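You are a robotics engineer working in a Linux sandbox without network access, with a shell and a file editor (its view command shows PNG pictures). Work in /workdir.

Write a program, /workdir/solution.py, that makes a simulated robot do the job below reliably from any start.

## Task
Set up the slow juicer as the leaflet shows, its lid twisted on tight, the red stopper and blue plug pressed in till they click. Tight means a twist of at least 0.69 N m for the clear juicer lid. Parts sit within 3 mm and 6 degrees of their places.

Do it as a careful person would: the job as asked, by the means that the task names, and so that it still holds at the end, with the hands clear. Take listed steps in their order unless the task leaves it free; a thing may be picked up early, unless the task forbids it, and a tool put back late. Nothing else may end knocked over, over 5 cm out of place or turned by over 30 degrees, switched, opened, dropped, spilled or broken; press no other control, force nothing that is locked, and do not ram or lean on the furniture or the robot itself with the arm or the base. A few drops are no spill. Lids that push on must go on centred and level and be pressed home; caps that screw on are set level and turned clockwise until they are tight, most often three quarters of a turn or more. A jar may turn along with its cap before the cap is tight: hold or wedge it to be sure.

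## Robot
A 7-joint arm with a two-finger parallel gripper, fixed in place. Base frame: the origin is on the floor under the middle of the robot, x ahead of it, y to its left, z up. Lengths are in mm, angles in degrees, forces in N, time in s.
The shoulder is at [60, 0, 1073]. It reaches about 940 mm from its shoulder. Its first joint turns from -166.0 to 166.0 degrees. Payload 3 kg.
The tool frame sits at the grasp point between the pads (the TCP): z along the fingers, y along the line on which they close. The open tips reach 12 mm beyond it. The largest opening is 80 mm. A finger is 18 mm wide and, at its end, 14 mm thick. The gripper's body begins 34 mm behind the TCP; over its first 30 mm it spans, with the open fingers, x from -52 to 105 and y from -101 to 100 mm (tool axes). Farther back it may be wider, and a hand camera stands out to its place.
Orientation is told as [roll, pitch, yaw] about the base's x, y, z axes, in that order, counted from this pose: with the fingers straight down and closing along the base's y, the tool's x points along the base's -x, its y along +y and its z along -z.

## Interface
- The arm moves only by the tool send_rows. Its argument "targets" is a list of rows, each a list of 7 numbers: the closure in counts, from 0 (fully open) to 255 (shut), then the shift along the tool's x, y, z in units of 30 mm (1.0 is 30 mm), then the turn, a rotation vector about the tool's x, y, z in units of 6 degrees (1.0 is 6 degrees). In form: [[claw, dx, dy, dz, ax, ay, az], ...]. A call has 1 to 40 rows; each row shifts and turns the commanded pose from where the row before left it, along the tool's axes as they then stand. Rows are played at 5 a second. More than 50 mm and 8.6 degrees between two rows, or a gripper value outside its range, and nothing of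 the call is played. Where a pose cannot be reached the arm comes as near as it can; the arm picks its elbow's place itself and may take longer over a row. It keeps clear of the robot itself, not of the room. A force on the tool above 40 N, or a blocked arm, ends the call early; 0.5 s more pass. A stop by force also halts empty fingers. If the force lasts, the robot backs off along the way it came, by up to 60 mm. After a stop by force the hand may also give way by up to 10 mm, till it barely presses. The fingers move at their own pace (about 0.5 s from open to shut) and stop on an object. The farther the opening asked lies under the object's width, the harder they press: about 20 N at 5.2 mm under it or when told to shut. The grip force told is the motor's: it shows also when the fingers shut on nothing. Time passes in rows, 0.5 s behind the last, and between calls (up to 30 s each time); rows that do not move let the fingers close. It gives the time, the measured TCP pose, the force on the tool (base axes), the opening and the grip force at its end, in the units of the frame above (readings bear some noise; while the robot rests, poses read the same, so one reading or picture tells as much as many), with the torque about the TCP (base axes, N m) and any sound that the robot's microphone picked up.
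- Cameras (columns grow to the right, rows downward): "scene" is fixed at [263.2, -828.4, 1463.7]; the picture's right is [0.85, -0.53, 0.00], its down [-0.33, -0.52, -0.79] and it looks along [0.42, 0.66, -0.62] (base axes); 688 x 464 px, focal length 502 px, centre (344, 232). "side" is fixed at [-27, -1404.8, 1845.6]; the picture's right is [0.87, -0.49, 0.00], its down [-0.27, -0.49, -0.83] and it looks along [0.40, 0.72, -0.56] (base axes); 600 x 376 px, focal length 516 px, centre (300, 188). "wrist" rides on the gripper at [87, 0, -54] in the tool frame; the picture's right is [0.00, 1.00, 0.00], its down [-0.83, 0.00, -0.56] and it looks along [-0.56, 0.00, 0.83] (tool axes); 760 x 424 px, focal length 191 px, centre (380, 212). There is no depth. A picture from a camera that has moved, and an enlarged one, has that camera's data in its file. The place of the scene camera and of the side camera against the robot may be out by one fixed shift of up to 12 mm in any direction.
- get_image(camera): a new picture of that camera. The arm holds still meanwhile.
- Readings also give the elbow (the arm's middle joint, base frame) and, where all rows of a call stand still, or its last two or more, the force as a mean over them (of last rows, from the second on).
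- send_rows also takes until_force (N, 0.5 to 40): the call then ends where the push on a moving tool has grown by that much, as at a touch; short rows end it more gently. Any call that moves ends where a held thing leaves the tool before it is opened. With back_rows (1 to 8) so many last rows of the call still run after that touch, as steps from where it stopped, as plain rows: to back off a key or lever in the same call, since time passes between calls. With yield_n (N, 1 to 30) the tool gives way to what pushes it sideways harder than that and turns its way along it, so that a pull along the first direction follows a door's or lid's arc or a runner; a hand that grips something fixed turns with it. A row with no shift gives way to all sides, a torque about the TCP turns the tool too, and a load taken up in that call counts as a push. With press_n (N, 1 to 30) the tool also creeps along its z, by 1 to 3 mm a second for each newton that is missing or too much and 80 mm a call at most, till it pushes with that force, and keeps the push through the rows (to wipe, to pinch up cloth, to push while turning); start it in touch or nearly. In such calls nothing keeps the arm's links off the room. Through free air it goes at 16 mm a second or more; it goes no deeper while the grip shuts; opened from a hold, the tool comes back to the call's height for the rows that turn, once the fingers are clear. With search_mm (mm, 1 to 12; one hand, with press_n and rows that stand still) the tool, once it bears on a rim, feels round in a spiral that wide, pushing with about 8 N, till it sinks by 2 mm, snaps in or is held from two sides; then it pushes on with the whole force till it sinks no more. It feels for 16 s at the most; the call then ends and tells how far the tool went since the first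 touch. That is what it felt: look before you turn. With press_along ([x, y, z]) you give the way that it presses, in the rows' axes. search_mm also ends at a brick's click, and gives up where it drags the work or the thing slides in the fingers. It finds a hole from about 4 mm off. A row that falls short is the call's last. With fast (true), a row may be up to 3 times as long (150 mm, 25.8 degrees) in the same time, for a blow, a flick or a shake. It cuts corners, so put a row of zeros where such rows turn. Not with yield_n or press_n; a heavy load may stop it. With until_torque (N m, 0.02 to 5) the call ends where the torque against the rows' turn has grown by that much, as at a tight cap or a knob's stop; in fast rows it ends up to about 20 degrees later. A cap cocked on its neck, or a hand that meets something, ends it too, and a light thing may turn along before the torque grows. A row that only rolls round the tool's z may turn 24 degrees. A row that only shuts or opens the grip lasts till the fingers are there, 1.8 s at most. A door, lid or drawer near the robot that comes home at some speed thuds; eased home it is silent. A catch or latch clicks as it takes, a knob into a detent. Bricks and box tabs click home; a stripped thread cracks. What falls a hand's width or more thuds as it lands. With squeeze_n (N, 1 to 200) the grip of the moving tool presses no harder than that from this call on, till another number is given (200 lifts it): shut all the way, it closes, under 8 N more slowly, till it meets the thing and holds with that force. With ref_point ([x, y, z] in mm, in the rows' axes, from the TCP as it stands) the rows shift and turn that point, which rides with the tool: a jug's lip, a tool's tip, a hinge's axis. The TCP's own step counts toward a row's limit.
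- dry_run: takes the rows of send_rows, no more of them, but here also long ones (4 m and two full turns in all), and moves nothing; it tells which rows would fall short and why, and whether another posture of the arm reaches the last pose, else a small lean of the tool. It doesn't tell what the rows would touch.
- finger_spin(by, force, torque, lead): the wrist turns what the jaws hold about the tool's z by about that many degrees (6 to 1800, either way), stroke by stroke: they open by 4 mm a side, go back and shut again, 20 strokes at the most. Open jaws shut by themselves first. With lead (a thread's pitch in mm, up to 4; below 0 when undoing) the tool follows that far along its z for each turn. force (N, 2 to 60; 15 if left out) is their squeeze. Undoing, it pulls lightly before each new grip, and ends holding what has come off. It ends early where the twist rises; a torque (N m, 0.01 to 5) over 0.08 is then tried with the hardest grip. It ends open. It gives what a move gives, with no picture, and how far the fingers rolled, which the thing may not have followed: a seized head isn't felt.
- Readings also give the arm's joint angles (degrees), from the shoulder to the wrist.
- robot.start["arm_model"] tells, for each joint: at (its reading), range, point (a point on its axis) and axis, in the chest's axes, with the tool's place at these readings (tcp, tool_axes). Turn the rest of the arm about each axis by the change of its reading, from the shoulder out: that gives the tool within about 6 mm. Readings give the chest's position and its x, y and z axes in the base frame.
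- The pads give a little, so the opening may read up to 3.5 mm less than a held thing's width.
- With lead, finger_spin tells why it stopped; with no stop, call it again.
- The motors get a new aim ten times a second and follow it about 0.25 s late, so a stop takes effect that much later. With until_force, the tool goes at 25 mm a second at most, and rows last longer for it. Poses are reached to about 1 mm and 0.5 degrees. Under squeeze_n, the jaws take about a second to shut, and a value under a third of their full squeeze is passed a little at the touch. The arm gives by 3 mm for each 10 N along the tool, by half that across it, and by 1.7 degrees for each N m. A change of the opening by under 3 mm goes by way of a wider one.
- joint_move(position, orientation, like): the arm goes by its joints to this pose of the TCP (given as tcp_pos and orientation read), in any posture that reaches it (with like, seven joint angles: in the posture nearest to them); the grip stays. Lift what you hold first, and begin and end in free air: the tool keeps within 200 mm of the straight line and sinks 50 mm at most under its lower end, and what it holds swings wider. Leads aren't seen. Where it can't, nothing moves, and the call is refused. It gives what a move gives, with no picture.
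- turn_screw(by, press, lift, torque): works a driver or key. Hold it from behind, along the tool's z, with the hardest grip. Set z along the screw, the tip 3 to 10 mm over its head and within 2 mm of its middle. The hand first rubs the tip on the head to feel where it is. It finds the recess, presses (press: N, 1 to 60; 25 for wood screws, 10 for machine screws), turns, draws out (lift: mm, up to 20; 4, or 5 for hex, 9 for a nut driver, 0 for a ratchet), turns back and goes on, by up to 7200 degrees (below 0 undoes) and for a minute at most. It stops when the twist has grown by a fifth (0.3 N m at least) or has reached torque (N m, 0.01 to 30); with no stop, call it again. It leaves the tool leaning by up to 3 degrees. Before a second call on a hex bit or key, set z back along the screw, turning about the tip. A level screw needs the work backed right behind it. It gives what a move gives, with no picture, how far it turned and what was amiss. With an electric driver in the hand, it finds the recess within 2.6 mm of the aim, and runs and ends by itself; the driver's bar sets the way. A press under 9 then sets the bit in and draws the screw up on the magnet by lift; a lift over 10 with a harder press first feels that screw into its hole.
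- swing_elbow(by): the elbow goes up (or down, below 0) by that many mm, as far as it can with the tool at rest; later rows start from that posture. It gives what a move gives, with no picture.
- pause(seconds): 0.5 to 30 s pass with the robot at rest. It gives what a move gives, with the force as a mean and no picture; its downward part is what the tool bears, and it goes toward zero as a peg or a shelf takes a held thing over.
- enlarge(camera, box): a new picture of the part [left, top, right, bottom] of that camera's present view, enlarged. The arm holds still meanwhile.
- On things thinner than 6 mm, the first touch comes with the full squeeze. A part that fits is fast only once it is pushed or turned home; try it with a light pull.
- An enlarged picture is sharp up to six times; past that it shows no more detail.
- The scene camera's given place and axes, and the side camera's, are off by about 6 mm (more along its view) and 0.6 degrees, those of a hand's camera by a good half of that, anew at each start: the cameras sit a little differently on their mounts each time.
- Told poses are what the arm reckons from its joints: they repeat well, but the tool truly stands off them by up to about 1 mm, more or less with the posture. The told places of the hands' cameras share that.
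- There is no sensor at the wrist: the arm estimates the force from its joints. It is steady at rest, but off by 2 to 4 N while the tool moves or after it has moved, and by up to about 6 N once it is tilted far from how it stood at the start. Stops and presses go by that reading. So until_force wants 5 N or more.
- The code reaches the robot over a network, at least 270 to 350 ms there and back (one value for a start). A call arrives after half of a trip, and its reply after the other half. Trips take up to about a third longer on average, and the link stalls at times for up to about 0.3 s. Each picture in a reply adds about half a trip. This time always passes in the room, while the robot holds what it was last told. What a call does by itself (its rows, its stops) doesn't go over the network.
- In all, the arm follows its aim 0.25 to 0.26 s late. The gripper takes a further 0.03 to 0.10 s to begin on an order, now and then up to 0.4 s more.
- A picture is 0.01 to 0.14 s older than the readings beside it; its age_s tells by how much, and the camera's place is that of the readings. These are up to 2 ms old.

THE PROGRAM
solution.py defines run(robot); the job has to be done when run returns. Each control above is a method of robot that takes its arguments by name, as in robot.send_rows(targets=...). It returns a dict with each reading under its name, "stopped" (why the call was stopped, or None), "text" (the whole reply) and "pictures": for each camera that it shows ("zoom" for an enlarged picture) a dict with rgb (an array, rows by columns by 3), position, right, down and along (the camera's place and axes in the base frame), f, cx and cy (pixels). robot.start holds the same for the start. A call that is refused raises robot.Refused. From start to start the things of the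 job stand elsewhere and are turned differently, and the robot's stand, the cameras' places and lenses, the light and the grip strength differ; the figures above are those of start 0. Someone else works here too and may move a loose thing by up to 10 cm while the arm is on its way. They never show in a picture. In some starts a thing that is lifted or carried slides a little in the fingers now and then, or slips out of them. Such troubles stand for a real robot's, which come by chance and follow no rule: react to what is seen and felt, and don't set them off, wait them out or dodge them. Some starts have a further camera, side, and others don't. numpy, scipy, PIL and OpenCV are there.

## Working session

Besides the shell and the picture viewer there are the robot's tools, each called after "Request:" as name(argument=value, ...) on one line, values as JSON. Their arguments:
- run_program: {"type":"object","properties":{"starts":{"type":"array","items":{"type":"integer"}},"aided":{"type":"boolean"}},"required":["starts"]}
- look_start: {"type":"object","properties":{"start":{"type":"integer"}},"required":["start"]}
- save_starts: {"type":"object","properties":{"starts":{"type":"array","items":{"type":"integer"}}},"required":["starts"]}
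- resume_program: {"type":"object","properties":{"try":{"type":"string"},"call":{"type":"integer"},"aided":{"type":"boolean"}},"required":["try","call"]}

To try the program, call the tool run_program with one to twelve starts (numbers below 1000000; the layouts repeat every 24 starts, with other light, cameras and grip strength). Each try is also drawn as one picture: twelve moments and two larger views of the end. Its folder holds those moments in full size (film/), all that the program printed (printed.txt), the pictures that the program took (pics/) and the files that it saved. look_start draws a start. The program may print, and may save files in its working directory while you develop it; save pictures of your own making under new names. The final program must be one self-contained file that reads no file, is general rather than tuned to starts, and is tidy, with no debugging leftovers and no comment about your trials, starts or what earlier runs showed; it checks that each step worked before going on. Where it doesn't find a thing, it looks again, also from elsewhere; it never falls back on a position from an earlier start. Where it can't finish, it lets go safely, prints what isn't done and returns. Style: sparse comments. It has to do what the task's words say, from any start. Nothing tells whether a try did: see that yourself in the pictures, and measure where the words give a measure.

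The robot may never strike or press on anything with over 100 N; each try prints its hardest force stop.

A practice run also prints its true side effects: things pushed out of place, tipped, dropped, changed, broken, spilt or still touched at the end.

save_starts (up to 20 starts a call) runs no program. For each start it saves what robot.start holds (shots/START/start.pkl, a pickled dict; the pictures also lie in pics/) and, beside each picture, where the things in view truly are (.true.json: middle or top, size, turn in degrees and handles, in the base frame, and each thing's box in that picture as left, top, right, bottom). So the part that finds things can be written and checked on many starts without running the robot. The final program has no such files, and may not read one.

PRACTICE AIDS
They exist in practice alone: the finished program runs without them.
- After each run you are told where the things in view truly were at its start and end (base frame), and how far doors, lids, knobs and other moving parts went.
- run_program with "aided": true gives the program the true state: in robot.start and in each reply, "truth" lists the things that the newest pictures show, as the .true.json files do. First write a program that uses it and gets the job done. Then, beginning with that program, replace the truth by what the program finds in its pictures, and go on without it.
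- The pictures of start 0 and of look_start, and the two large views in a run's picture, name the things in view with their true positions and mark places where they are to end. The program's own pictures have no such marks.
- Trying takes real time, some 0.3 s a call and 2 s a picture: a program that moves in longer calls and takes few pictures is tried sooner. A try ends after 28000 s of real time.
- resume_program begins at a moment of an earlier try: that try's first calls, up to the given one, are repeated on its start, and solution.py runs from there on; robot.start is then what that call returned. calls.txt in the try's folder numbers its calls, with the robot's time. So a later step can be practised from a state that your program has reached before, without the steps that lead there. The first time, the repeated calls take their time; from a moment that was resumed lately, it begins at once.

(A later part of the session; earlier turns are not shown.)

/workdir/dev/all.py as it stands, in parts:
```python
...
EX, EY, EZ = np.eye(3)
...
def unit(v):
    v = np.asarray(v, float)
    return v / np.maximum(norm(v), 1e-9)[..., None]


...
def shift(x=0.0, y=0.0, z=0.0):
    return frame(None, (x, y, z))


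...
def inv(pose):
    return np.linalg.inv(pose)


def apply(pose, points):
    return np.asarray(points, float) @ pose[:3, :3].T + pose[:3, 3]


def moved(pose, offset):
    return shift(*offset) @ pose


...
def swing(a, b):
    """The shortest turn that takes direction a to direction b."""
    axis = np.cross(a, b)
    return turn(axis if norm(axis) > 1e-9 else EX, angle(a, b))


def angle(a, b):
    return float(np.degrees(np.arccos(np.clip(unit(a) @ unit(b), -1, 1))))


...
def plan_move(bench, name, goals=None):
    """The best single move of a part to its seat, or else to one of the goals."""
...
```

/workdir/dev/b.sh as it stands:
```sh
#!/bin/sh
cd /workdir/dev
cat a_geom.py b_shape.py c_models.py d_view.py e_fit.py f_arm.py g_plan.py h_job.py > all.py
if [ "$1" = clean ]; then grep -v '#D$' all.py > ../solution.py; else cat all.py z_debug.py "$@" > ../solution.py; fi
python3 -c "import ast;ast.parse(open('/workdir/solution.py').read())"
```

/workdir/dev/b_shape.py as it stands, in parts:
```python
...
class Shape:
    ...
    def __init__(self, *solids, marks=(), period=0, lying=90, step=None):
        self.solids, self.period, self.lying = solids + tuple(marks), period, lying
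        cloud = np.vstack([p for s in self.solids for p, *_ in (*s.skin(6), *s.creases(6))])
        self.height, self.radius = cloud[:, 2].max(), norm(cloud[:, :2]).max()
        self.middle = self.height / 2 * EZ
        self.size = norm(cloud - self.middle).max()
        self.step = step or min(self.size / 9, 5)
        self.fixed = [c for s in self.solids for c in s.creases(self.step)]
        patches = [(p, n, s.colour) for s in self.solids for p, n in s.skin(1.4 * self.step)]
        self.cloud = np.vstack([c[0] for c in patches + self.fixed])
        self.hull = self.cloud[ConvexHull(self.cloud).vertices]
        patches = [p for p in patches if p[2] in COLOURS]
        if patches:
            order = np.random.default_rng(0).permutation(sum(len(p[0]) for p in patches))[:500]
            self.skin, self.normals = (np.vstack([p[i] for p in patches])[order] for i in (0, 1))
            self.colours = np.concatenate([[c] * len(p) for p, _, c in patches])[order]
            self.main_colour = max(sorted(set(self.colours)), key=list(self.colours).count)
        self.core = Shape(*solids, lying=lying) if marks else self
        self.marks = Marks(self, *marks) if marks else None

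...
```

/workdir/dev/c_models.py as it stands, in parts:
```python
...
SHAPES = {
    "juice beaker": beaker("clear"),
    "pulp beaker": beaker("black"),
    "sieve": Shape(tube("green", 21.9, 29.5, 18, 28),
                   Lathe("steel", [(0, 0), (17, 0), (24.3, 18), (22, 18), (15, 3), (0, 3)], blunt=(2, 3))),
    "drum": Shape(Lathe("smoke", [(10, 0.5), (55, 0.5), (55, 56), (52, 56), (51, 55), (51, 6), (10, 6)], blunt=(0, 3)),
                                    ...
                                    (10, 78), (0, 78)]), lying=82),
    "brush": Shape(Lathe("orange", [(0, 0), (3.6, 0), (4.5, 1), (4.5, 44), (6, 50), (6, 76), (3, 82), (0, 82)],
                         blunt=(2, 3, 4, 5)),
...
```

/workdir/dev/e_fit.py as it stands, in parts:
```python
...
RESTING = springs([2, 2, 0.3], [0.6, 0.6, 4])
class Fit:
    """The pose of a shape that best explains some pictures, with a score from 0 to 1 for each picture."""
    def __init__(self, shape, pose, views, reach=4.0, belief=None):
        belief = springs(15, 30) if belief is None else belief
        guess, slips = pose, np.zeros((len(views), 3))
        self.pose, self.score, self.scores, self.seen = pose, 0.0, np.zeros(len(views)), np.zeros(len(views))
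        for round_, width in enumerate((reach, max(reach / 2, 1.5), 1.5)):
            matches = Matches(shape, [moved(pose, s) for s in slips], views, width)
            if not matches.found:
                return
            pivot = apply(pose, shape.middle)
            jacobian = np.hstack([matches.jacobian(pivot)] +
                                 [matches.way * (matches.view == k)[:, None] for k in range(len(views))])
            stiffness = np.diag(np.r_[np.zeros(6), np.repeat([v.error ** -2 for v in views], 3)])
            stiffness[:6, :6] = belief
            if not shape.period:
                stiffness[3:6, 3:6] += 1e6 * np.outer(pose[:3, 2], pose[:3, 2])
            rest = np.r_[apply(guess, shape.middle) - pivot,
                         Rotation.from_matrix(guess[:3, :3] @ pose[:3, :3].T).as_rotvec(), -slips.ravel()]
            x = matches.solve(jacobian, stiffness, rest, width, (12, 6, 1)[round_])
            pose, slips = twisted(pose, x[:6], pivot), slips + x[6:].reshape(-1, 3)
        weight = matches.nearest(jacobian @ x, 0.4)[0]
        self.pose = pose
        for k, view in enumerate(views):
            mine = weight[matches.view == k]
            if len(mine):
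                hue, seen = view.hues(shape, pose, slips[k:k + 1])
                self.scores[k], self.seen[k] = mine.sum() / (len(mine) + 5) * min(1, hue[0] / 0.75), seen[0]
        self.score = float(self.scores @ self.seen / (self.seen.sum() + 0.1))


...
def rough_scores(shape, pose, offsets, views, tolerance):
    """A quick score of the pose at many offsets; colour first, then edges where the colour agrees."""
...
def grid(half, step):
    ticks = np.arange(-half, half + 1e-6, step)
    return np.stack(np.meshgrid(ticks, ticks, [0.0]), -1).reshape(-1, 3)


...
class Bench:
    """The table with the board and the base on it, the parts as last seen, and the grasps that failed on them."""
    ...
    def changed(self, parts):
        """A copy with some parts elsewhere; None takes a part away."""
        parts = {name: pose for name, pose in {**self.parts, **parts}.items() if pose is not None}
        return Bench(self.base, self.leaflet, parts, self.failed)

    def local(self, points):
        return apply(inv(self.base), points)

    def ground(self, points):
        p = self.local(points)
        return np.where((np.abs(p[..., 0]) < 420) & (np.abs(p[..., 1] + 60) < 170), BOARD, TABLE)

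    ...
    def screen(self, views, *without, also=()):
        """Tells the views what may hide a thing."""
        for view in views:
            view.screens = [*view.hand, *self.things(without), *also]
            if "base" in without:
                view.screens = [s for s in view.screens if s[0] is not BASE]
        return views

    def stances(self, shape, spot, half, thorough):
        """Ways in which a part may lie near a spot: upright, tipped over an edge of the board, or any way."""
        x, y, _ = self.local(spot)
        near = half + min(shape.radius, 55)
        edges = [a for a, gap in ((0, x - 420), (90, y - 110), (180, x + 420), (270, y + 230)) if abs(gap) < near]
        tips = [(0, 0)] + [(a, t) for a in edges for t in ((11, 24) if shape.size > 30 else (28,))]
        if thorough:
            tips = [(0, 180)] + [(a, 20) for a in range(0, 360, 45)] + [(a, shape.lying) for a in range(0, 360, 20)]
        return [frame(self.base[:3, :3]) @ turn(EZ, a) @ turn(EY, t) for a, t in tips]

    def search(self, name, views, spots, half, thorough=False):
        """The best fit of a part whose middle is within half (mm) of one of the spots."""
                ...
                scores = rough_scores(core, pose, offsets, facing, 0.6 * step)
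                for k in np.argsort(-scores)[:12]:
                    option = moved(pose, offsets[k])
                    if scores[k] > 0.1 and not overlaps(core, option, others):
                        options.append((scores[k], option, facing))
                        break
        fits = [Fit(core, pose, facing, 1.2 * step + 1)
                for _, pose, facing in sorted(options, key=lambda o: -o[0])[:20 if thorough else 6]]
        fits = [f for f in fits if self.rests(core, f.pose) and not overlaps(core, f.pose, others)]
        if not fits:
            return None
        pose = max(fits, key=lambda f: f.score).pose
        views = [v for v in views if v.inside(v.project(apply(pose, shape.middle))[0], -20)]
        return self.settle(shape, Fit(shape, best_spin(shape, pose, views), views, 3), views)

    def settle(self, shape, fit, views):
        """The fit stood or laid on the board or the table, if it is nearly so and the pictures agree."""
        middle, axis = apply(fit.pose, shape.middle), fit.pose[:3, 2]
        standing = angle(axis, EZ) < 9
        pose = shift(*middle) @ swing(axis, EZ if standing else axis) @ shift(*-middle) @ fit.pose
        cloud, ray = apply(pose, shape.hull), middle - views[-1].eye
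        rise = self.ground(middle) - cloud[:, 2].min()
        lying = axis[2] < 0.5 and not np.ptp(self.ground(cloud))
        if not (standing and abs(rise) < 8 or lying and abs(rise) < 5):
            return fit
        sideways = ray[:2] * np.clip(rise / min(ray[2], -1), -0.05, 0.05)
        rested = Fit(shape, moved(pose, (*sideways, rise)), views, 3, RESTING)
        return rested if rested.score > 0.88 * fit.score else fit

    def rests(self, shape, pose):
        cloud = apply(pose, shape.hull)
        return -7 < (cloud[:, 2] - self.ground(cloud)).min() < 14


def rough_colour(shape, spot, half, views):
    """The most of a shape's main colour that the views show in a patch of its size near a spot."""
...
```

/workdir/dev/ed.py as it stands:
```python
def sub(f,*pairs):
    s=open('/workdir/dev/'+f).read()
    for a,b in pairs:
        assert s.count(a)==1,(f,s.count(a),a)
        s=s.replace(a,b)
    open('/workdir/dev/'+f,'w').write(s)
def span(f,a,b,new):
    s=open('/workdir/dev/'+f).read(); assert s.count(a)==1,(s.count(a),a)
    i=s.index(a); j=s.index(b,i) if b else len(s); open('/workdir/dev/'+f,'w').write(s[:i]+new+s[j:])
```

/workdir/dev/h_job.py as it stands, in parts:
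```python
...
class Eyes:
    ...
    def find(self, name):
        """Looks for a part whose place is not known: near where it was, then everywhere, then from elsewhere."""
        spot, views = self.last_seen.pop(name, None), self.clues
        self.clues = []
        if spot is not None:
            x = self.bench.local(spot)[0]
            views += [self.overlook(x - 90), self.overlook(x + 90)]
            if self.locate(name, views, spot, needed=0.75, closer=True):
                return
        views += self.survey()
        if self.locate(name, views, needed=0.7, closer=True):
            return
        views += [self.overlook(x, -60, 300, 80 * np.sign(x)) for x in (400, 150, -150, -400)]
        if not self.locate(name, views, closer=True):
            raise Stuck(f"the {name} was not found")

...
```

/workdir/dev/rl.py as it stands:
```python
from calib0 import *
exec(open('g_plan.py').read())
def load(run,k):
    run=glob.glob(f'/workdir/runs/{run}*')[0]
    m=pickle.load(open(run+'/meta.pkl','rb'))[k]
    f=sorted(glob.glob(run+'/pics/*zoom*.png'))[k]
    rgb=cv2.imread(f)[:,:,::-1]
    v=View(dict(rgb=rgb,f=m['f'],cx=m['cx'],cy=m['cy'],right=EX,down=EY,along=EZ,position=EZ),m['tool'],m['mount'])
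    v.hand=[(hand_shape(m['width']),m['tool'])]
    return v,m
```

View /workdir/pics/a.png

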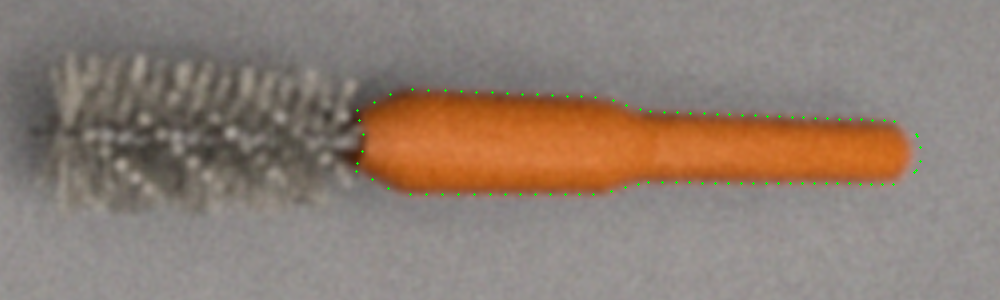

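```bash
cd /workdir/dev; cat > /tmp/e.py <<'E'
from ed import *
sub('c_models.py',("[(0, 0), (3.6, 0), (4.5, 1), (4.5, 44), (6, 50), (6, 76), (3, 82), (0, 82)]","[(0, 0), (3, 0), (4.5, 1.5), (4.5, 43), (6, 49), (6, 75), (3, 80), (0, 80)]"))
sub('b_shape.py',("        self.step = step or","        self.slender = self.height > 8 * self.radius\n        self.step = step or"))
sub('e_fit.py',
("""        if thorough:
            tips = [(0, 180)]""","""        if shape.slender:
            tips = [(a, shape.lying) for a in range(0, 360, 10)] * thorough
        elif thorough:
            tips = [(0, 180)]"""),
("""        fits = [f for f in fits if self.rests(core, f.pose)""","""        if shape.slender:
            fits = [self.settle(core, f, f.views) for f in fits if abs(f.pose[2, 2]) < 0.6]
        fits = [f for f in fits if self.rests(core, f.pose)"""),
("lying and abs(rise) < 5):","lying and -5 < rise < 15):"),
("return rested if rested.score > 0.88 * fit.score else fit","return rested if rested.score > 0.88 * fit.score or lying and rise > 3 else fit"),
("        guess, slips = pose, np.zeros((len(views), 3))\n","        guess, slips, self.views = pose, np.zeros((len(views), 3)), views\n"),
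)
sub('h_job.py',("""            x = self.bench.local(spot)[0]
            views += [""","""            x = np.clip(self.bench.local(spot)[0], -370, 370)
            views += ["""))
E
PYTHONPATH=. python3 /tmp/e.py; cat > /tmp/t.py <<'E'
from rl import *
import time
np.set_printoptions(precision=2,suppress=True)
run='039_start59'
v,m=load(run,107); B=m['base']; bench=Bench(B,m['leaflet'],m['parts']); sh=SHAPES['brush']; P=m['parts']['brush']
def show(t,f): 
    q=inv(B)@f.pose; print(t,round(f.score,2),'mid',apply(q,sh.middle),'axis',q[:3,2],'low',apply(q,sh.hull)[:,2].min())
vs=bench.screen([v],'brush')
off=grid(10,2); st=moved(P,off[rough_scores(sh,P,off,vs,1.5).argmax()])
for s in (P,st):
    f=Fit(sh,s,vs,4); show('free',f); g=bench.settle(sh,f,vs); show('settled',g)
    print(plan_move(bench.changed({'brush':g.pose}),'brush').cost)
for ks in ((109,110),(112,113),(115,116)):
    views=[load(run,k)[0] for k in ks]
    t=time.time(); f=bench.changed({'brush':None}).search('brush',views,P[:3,3]+grid(100,100),50,True); show('search',f); print(time.time()-t)
    print(plan_move(bench.changed({'brush':f.pose}),'brush').cost)
print([ (n,s.slender) for n,s in SHAPES.items() if s.slender])
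for k in (10,11):
    v,m=load(run,k); bench=Bench(B,m['leaflet'],m['parts']); show('stand',Fit(sh,m['parts']['brush'],bench.screen([v],'brush'),3,RESTING))
E
PYTHONPATH=.:$PYTHONPATH python3 /tmp/t.py
```

```text
free 0.75 mid [-502.41 -222.44  -13.29] axis [ 1.    0.08 -0.05] low -23.61821440865645
settled 0.43 mid [-497.   -221.86   -1.7 ] axis [ 1.    0.08 -0.05] low -11.998424687305306
15.83742369914583
free 0.75 mid [-502.26 -222.43  -13.12] axis [ 1.    0.08 -0.05] low -23.452295442944603
settled 0.43 mid [-496.97 -221.86   -1.71] axis [ 1.    0.08 -0.05] low -11.995249461207907
15.83695950119301
search 0.66 mid [-501.81 -222.65  -15.62] axis [ 0.99  0.08 -0.08] low -27.90015002831919
1.9571897983551025
inf
search 0.46 mid [-497.57 -221.19   -0.98] axis [ 0.99  0.08 -0.06] low -11.971674104254356
2.089566230773926
15.90132920850723
search 0.43 mid [-497.52 -220.85   -0.49] axis [ 0.99  0.08 -0.07] low -11.977460044643323
1.9818501472473145
15.803962427091705
[('brush', np.True_)]
stand 0.54 mid [  69.25 -159.78   56.51] axis [ 0. -0.  1.] low 0.0015618196711247234
stand 0.65 mid [  68.49 -159.41   56.48] axis [0. 0. 1.] low -0.029055230480824718
```

```bash
cd /workdir/dev; cat > /tmp/e.py <<'E'
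from ed import *
sub('c_models.py',("[(0, 0), (3, 0), (4.5, 1.5), (4.5, 43), (6, 49), (6, 75), (3, 80), (0, 80)]","[(0, 0), (3.6, 0), (4.5, 1), (4.5, 44), (6, 50), (6, 76), (3, 82), (0, 82)]"))
span('e_fit.py','    def settle(self, shape, fit, views):','    def rests(self','''    def settle(self, shape, fit, views):
        """The fit stood or laid on the board or the table, if it is nearly so and the pictures agree.

        A picture tells little of a slender thing's distance, so that is always laid flat where it can be.
        """
        middle, axis = apply(fit.pose, shape.middle), fit.pose[:3, 2]
        standing, flat = angle(axis, EZ) < 9, shape.slender and abs(axis[2]) < 0.2
        rest = EZ if standing else unit(axis * [1, 1, 0]) if flat else axis
        pose = shift(*middle) @ swing(axis, rest) @ shift(*-middle) @ fit.pose
        cloud, ray = apply(pose, shape.hull), middle - views[-1].eye
        rise = self.ground(middle) - cloud[:, 2].min()
        lying = axis[2] < 0.5 and not np.ptp(self.ground(cloud))
        forced = flat and lying and -4 < rise < 25
        if not (standing and abs(rise) < 8 or lying and abs(rise) < 5 or forced):
            return fit
        sideways = ray[:2] * np.clip(rise / min(ray[2], -1), -0.05, 0.05)
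        rested = Fit(shape, moved(pose, (*sideways, rise)), views, 3, RESTING)
        return rested if forced or rested.score > 0.88 * fit.score else fit

''')
E
PYTHONPATH=. python3 /tmp/e.py; sed -n '/def settle/,/def rests/p' e_fit.py | tail -8;  PYTHONPATH=.:$PYTHONPATH python3 /tmp/t.py
```

```text
        forced = flat and lying and -4 < rise < 25
        if not (standing and abs(rise) < 8 or lying and abs(rise) < 5 or forced):
            return fit
        sideways = ray[:2] * np.clip(rise / min(ray[2], -1), -0.05, 0.05)
        rested = Fit(shape, moved(pose, (*sideways, rise)), views, 3, RESTING)
        return rested if forced or rested.score > 0.88 * fit.score else fit

    def rests(self, shape, pose):
free 0.79 mid [-503.61 -222.54  -13.  ] axis [ 1.    0.09 -0.  ] low -20.824410592504044
settled 0.56 mid [-499.35 -222.08   -4.33] axis [1.   0.09 0.  ] low -12.001725294296957
15.891044382340809
free 0.74 mid [-503.3  -222.5   -12.37] axis [1.   0.09 0.01] low -19.92487954747207
settled 0.56 mid [-499.37 -222.08   -4.33] axis [1.   0.09 0.  ] low -12.00258356197983
15.888483147475597
search 0.53 mid [-499.46 -221.61   -4.36] axis [1.   0.08 0.  ] low -11.998456993144645
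2.1794285774230957
15.982308195618128
search 0.53 mid [-499.48 -221.59   -4.37] axis [1.   0.08 0.  ] low -11.99511123192067
2.218919277191162
15.883505877919088
search 0.54 mid [-499.49 -221.3    -4.37] axis [1.   0.08 0.  ] low -11.99440426209572
2.211432456970215
15.878379277073197
[('brush', np.True_)]
stand 0.52 mid [  69.53 -159.95   56.5 ] axis [0. 0. 1.] low -0.005369516192517208
stand 0.64 mid [  68.9  -159.63   56.46] axis [0. 0. 1.] low -0.04690300107912092
```

```bash
cd /workdir/dev; cat > /tmp/e.py <<'E'
from ed import *
span('e_fit.py','    def settle(self, shape, fit, views):','    def rests(self','''    def settle(self, shape, fit, views):
        """The fit stood or laid on the board or the table, if it is nearly so and the pictures agree.

        Pictures tell little of a slender thing's distance, so that is laid down without asking them.
        """
        middle, axis = apply(fit.pose, shape.middle), fit.pose[:3, 2]
        standing, flat = angle(axis, EZ) < 9, shape.slender and abs(axis[2]) < 0.3
        level = not np.ptp(self.ground(apply(fit.pose, shape.hull)))
        rest = EZ if standing else unit(axis * [1, 1, 0]) if flat and level else axis
        pose = shift(*middle) @ swing(axis, rest) @ shift(*-middle) @ fit.pose
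        cloud, ray = apply(pose, shape.cloud), middle - views[-1].eye
        rise = (self.ground(cloud if flat else middle) - cloud[:, 2]).max()
        if not (standing and abs(rise) < 8 or axis[2] < 0.5 and level and abs(rise) < 5 or flat and -4 < rise < 25):
            return fit
        sideways = ray[:2] * np.clip(rise / min(ray[2], -1), -0.05, 0.05)
        rested = Fit(shape, moved(pose, (*sideways, rise)), views, 3, RESTING)
        return rested if flat or rested.score > 0.88 * fit.score else fit

''')
E
PYTHONPATH=. python3 /tmp/e.py;  PYTHONPATH=.:$PYTHONPATH python3 /tmp/t.py; python3 s.py 039_start59 -v 255 520 | grep -v travel | cut -c1-170
```

```text
free 0.79 mid [-503.61 -222.54  -13.  ] axis [ 1.    0.09 -0.  ] low -20.824410592504044
settled 0.56 mid [-499.35 -222.08   -4.33] axis [1.   0.09 0.  ] low -12.001725294296957
15.891044382340809
free 0.74 mid [-503.3  -222.5   -12.37] axis [1.   0.09 0.01] low -19.92487954747207
settled 0.56 mid [-499.37 -222.08   -4.33] axis [1.   0.09 0.  ] low -12.00258356197983
15.888483147475597
search 0.53 mid [-499.46 -221.61   -4.36] axis [1.   0.08 0.  ] low -11.998456993144645
2.2258365154266357
15.982308195618128
search 0.53 mid [-499.48 -221.59   -4.37] axis [1.   0.08 0.  ] low -11.99511123192067
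2.2440872192382812
15.883505877919088
search 0.54 mid [-499.49 -221.3    -4.37] axis [1.   0.08 0.  ] low -11.99440426209572
2.320582628250122
15.878379277073197
[('brush', np.True_)]
stand 0.52 mid [  69.53 -159.95   56.5 ] axis [0. 0. 1.] low -0.005369516192517208
stand 0.64 mid [  68.9  -159.63   56.46] axis [0. 0. 1.] low -0.04690300107912092
confirm stopper [1.4] [1.] d=[ 0.5 0.3 -0. ] tilt=0.1 yaw=0.0
view v019_stopper # 29
confirm stopper [1.4 1.4] [1. 1.] d=[-0.1 -0. 0. ] tilt=0.0 yaw=-0.0
view v020_stopper # 30
grasp err d=[ 0.1 0.3 -0.5] tilt=0.1 yaw=0.2
TROUBLE the stopper is not in the fingers t 289.9
MOVE drum True 1.97 20.0 22 t 297.7
confirm drum [1.2] [1.] d=[ 1.4 -0. 0. ] tilt=0.1 yaw=0.0
view v021_drum # 32
confirm drum [1.2 1.3] [1. 0.9] d=[-0. 0.1 -0.5] tilt=0.1 yaw=-0.0
view v022_drum # 33
grasp err d=[-0.1 0.1 -0.6] tilt=0.3 yaw=-0.0
in hand 0.41 0.48 [0.8] tool [-0.1 0.8 1.6] d=[-0.5 -0.8 -1.5] tilt=0.8 yaw=1.4
host 0.17 [0.8] d=[-0.1 0.1 0. ] tilt=0.0 yaw=-0.0
view v023_drum_hover # 34
down (0, 0) d=[-0.5 0. 3.1] tilt=0.2 yaw=-0.4
seated drum 0.95 [0.9] d=[-0.5 -1.2 -0.5] tilt=0.2 yaw=1.2
view v024_drum_seated # 35
locate stopper [None, 0.36, 0.39] d=[ 340.8 -178.9 -1.8] tilt=14.9 yaw=0.4
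locate stopper [None, 0.26, 0.59] d=[ 332. -177.2 9.2] tilt=90.5 yaw=174.0
MOVE stopper True 8.88 80.0 36 t 350.0
confirm stopper [1.3] [1.] d=[0. 0.4 0. ] tilt=0.1 yaw=0.0
view v025_stopper # 41
confirm stopper [1.3 1.3] [1. 1.] d=[ 0.1 -0.2 0.2] tilt=0.2 yaw=0.0
view v026_stopper # 42
grasp err d=[ 0.3 -0.1 0.3] tilt=0.3 yaw=-0.1
in hand 0.71 0.72 [1.] tool [ 0.9 0. -0.2] d=[-0. -0. 0.9] tilt=0.5 yaw=-0.0
host 0.31 [0.2] d=[-0.5 0.3 0. ] tilt=0.0 yaw=-2.1
view v027_stopper_hover # 43
set in d=[ 0.2 -0.1 4.2] tilt=0.3 yaw=0.0
seated stopper 1.26 [1.] d=[-0.8 -0.1 -1.5] tilt=0.2 yaw=-0.0
view v028_stopper_seated # 44
click 17 snap -0.21 [-1.3 1.4 4.4]
seated drum 0.85 [1.] d=[-0.7 -1.6 -0.1] tilt=0.2 yaw=1.9
view v029_drum_seated # 45
MOVE plug True 2.21 10.0 42 t 404.1
confirm plug [1.4] [1.] d=[0.9 0.3 0. ] tilt=0.3 yaw=-0.0
view v030_plug # 47
confirm plug [1.4 1.3] [1. 1.] d=[0.1 0.1 0. ] tilt=0.0 yaw=0.0
view v031_plug # 48
grasp err d=[-0.1 0.1 -0.1] tilt=0.2 yaw=0.2
in hand 0.62 0.63 [1.] tool [ 0.4 -0.1 0.1] d=[-0.1 -0.4 -0. ] tilt=0.3 yaw=-0.0
host 0.14 [0.1] d=[-0.1 0.3 -0. ] tilt=0.0 yaw=0.1
view v032_plug_hover # 49
set in d=[0.4 1.2 7.4] tilt=0.2 yaw=-0.3
seated plug 0.61 [1.] d=[-1.2 0.5 2.1] tilt=10.5 yaw=0.4
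view v033_plug_seated # 50
seated again plug [1.2 1.2] d=[-3.4 2.5 2.1] tilt=24.6 yaw=-0.8
view v034_plug_again # 51
locate plug [0.36] d=[ 86.4 4.7 120. ] tilt=24.6 yaw=-58.8
view v035_review # 52
MOVE plug True 2.68 10.0 42 t 441.9
confirm plug [1.2] [1.] d=[-0.1 0.6 0.5] tilt=0.3 yaw=0.0
view v036_plug # 54
confirm plug [1.2 1.2] [1. 1.] d=[ 0.2 -0.1 -0.5] tilt=0.1 yaw=-0.0
view v037_plug # 55
grasp err d=[ 1.1 0.1 -0.4] tilt=0.2 yaw=0.5
in hand 0.59 0.59 [1.] tool [0.3 0.4 0.3] d=[ 0.3 0.4 -0.3] tilt=1.5 yaw=-0.0
host 0.35 [0.4] d=[ 0.6 0.8 -0. ] tilt=0.0 yaw=0.2
view v038_plug_hover # 56
set in d=[-0.5 0.7 5.5] tilt=0.3 yaw=-0.1
seated plug 1.18 [1.] d=[-0.8 1. 2.5] tilt=3.6 yaw=0.0
view v039_plug_seated # 57
click 17 snap -0.17 [0.4 0.2 3. ]
seated drum 0.75 [0.8] d=[ 0.2 -0.3 0.3] tilt=0.1 yaw=-2.0
view v040_drum_seated # 58
seated again drum [0.9 1.2] d=[ 0.4 -0.4 -0.1] tilt=0.0 yaw=2.4
view v041_drum_again # 59
MOVE seal False 14.53 32.0 52 t 487.7
confirm seal [1.1] [1.] d=[0.9 0.2 0.1] tilt=3.8 yaw=0.0
view v042_seal # 61
confirm seal [1.1 1.4] [1. 1.] d=[-0.1 0.5 0. ] tilt=0.3 yaw=-0.0
view v043_seal # 62
grasp err d=[-0.6 0.4 0.4] tilt=0.1 yaw=0.0
in hand 0.67 0.67 [0.9] tool [-0.9 0.3 -0.4] d=[-1. 0.3 -0.1] tilt=1.2 yaw=-0.0
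```

```bash
cd /workdir/dev; cat t42.py; ls ../runs/039_start50 | grep -v '^v0'
```

```text
from rl import *
import re
# start: (lid yaw at start, lid yaw at end, drum yaw at end)
T={28:(-45,163,-47),30:(-47,-129,-48),33:(-45,-117,-47),35:(-90,93,-89),36:(-45,173,-48),37:(-70,178,-48),38:(-45,-126,-47),39:(-45,76,-45),40:(-45,168,-47),41:(-45,-135,-45),42:(-45,172,-48),43:(-45,173,-47)}
for s,(y0,y1,d1) in T.items():
    run=f'/workdir/runs/038_start{s}'
    M=pickle.load(open(run+'/meta.pkl','rb')); k=[i for i,m in enumerate(M) if m['held']=='lid'][-1]
    k0=[i for i,m in enumerate(M) if m['held']=='lid'][0]
    s0=heading(M[k0]['parts']['lid'][:3,0]); s1=heading(M[k+1]['parts']['lid'][:3,0]); d0=heading(M[k+1]['parts']['drum'][:3,0])
    tw=[l.strip() for l in open(run+'/log.txt') if l.startswith('  twist')]
    print(s,'lid turned %.1f'%wrap(y1-(y0+s1-s0)),'drum %.1f'%wrap(d1-d0),'rel %.1f'%wrap(y1-(y0+s1-s0)-(d1-d0)),tw)
calls.txt
film
film.png
log.txt
meta.pkl
pics
printed.txt
solution.py
```

```bash
cd /workdir/dev; ./b.sh; wc -l ../solution.py
```

```text
1927 ../solution.py
```

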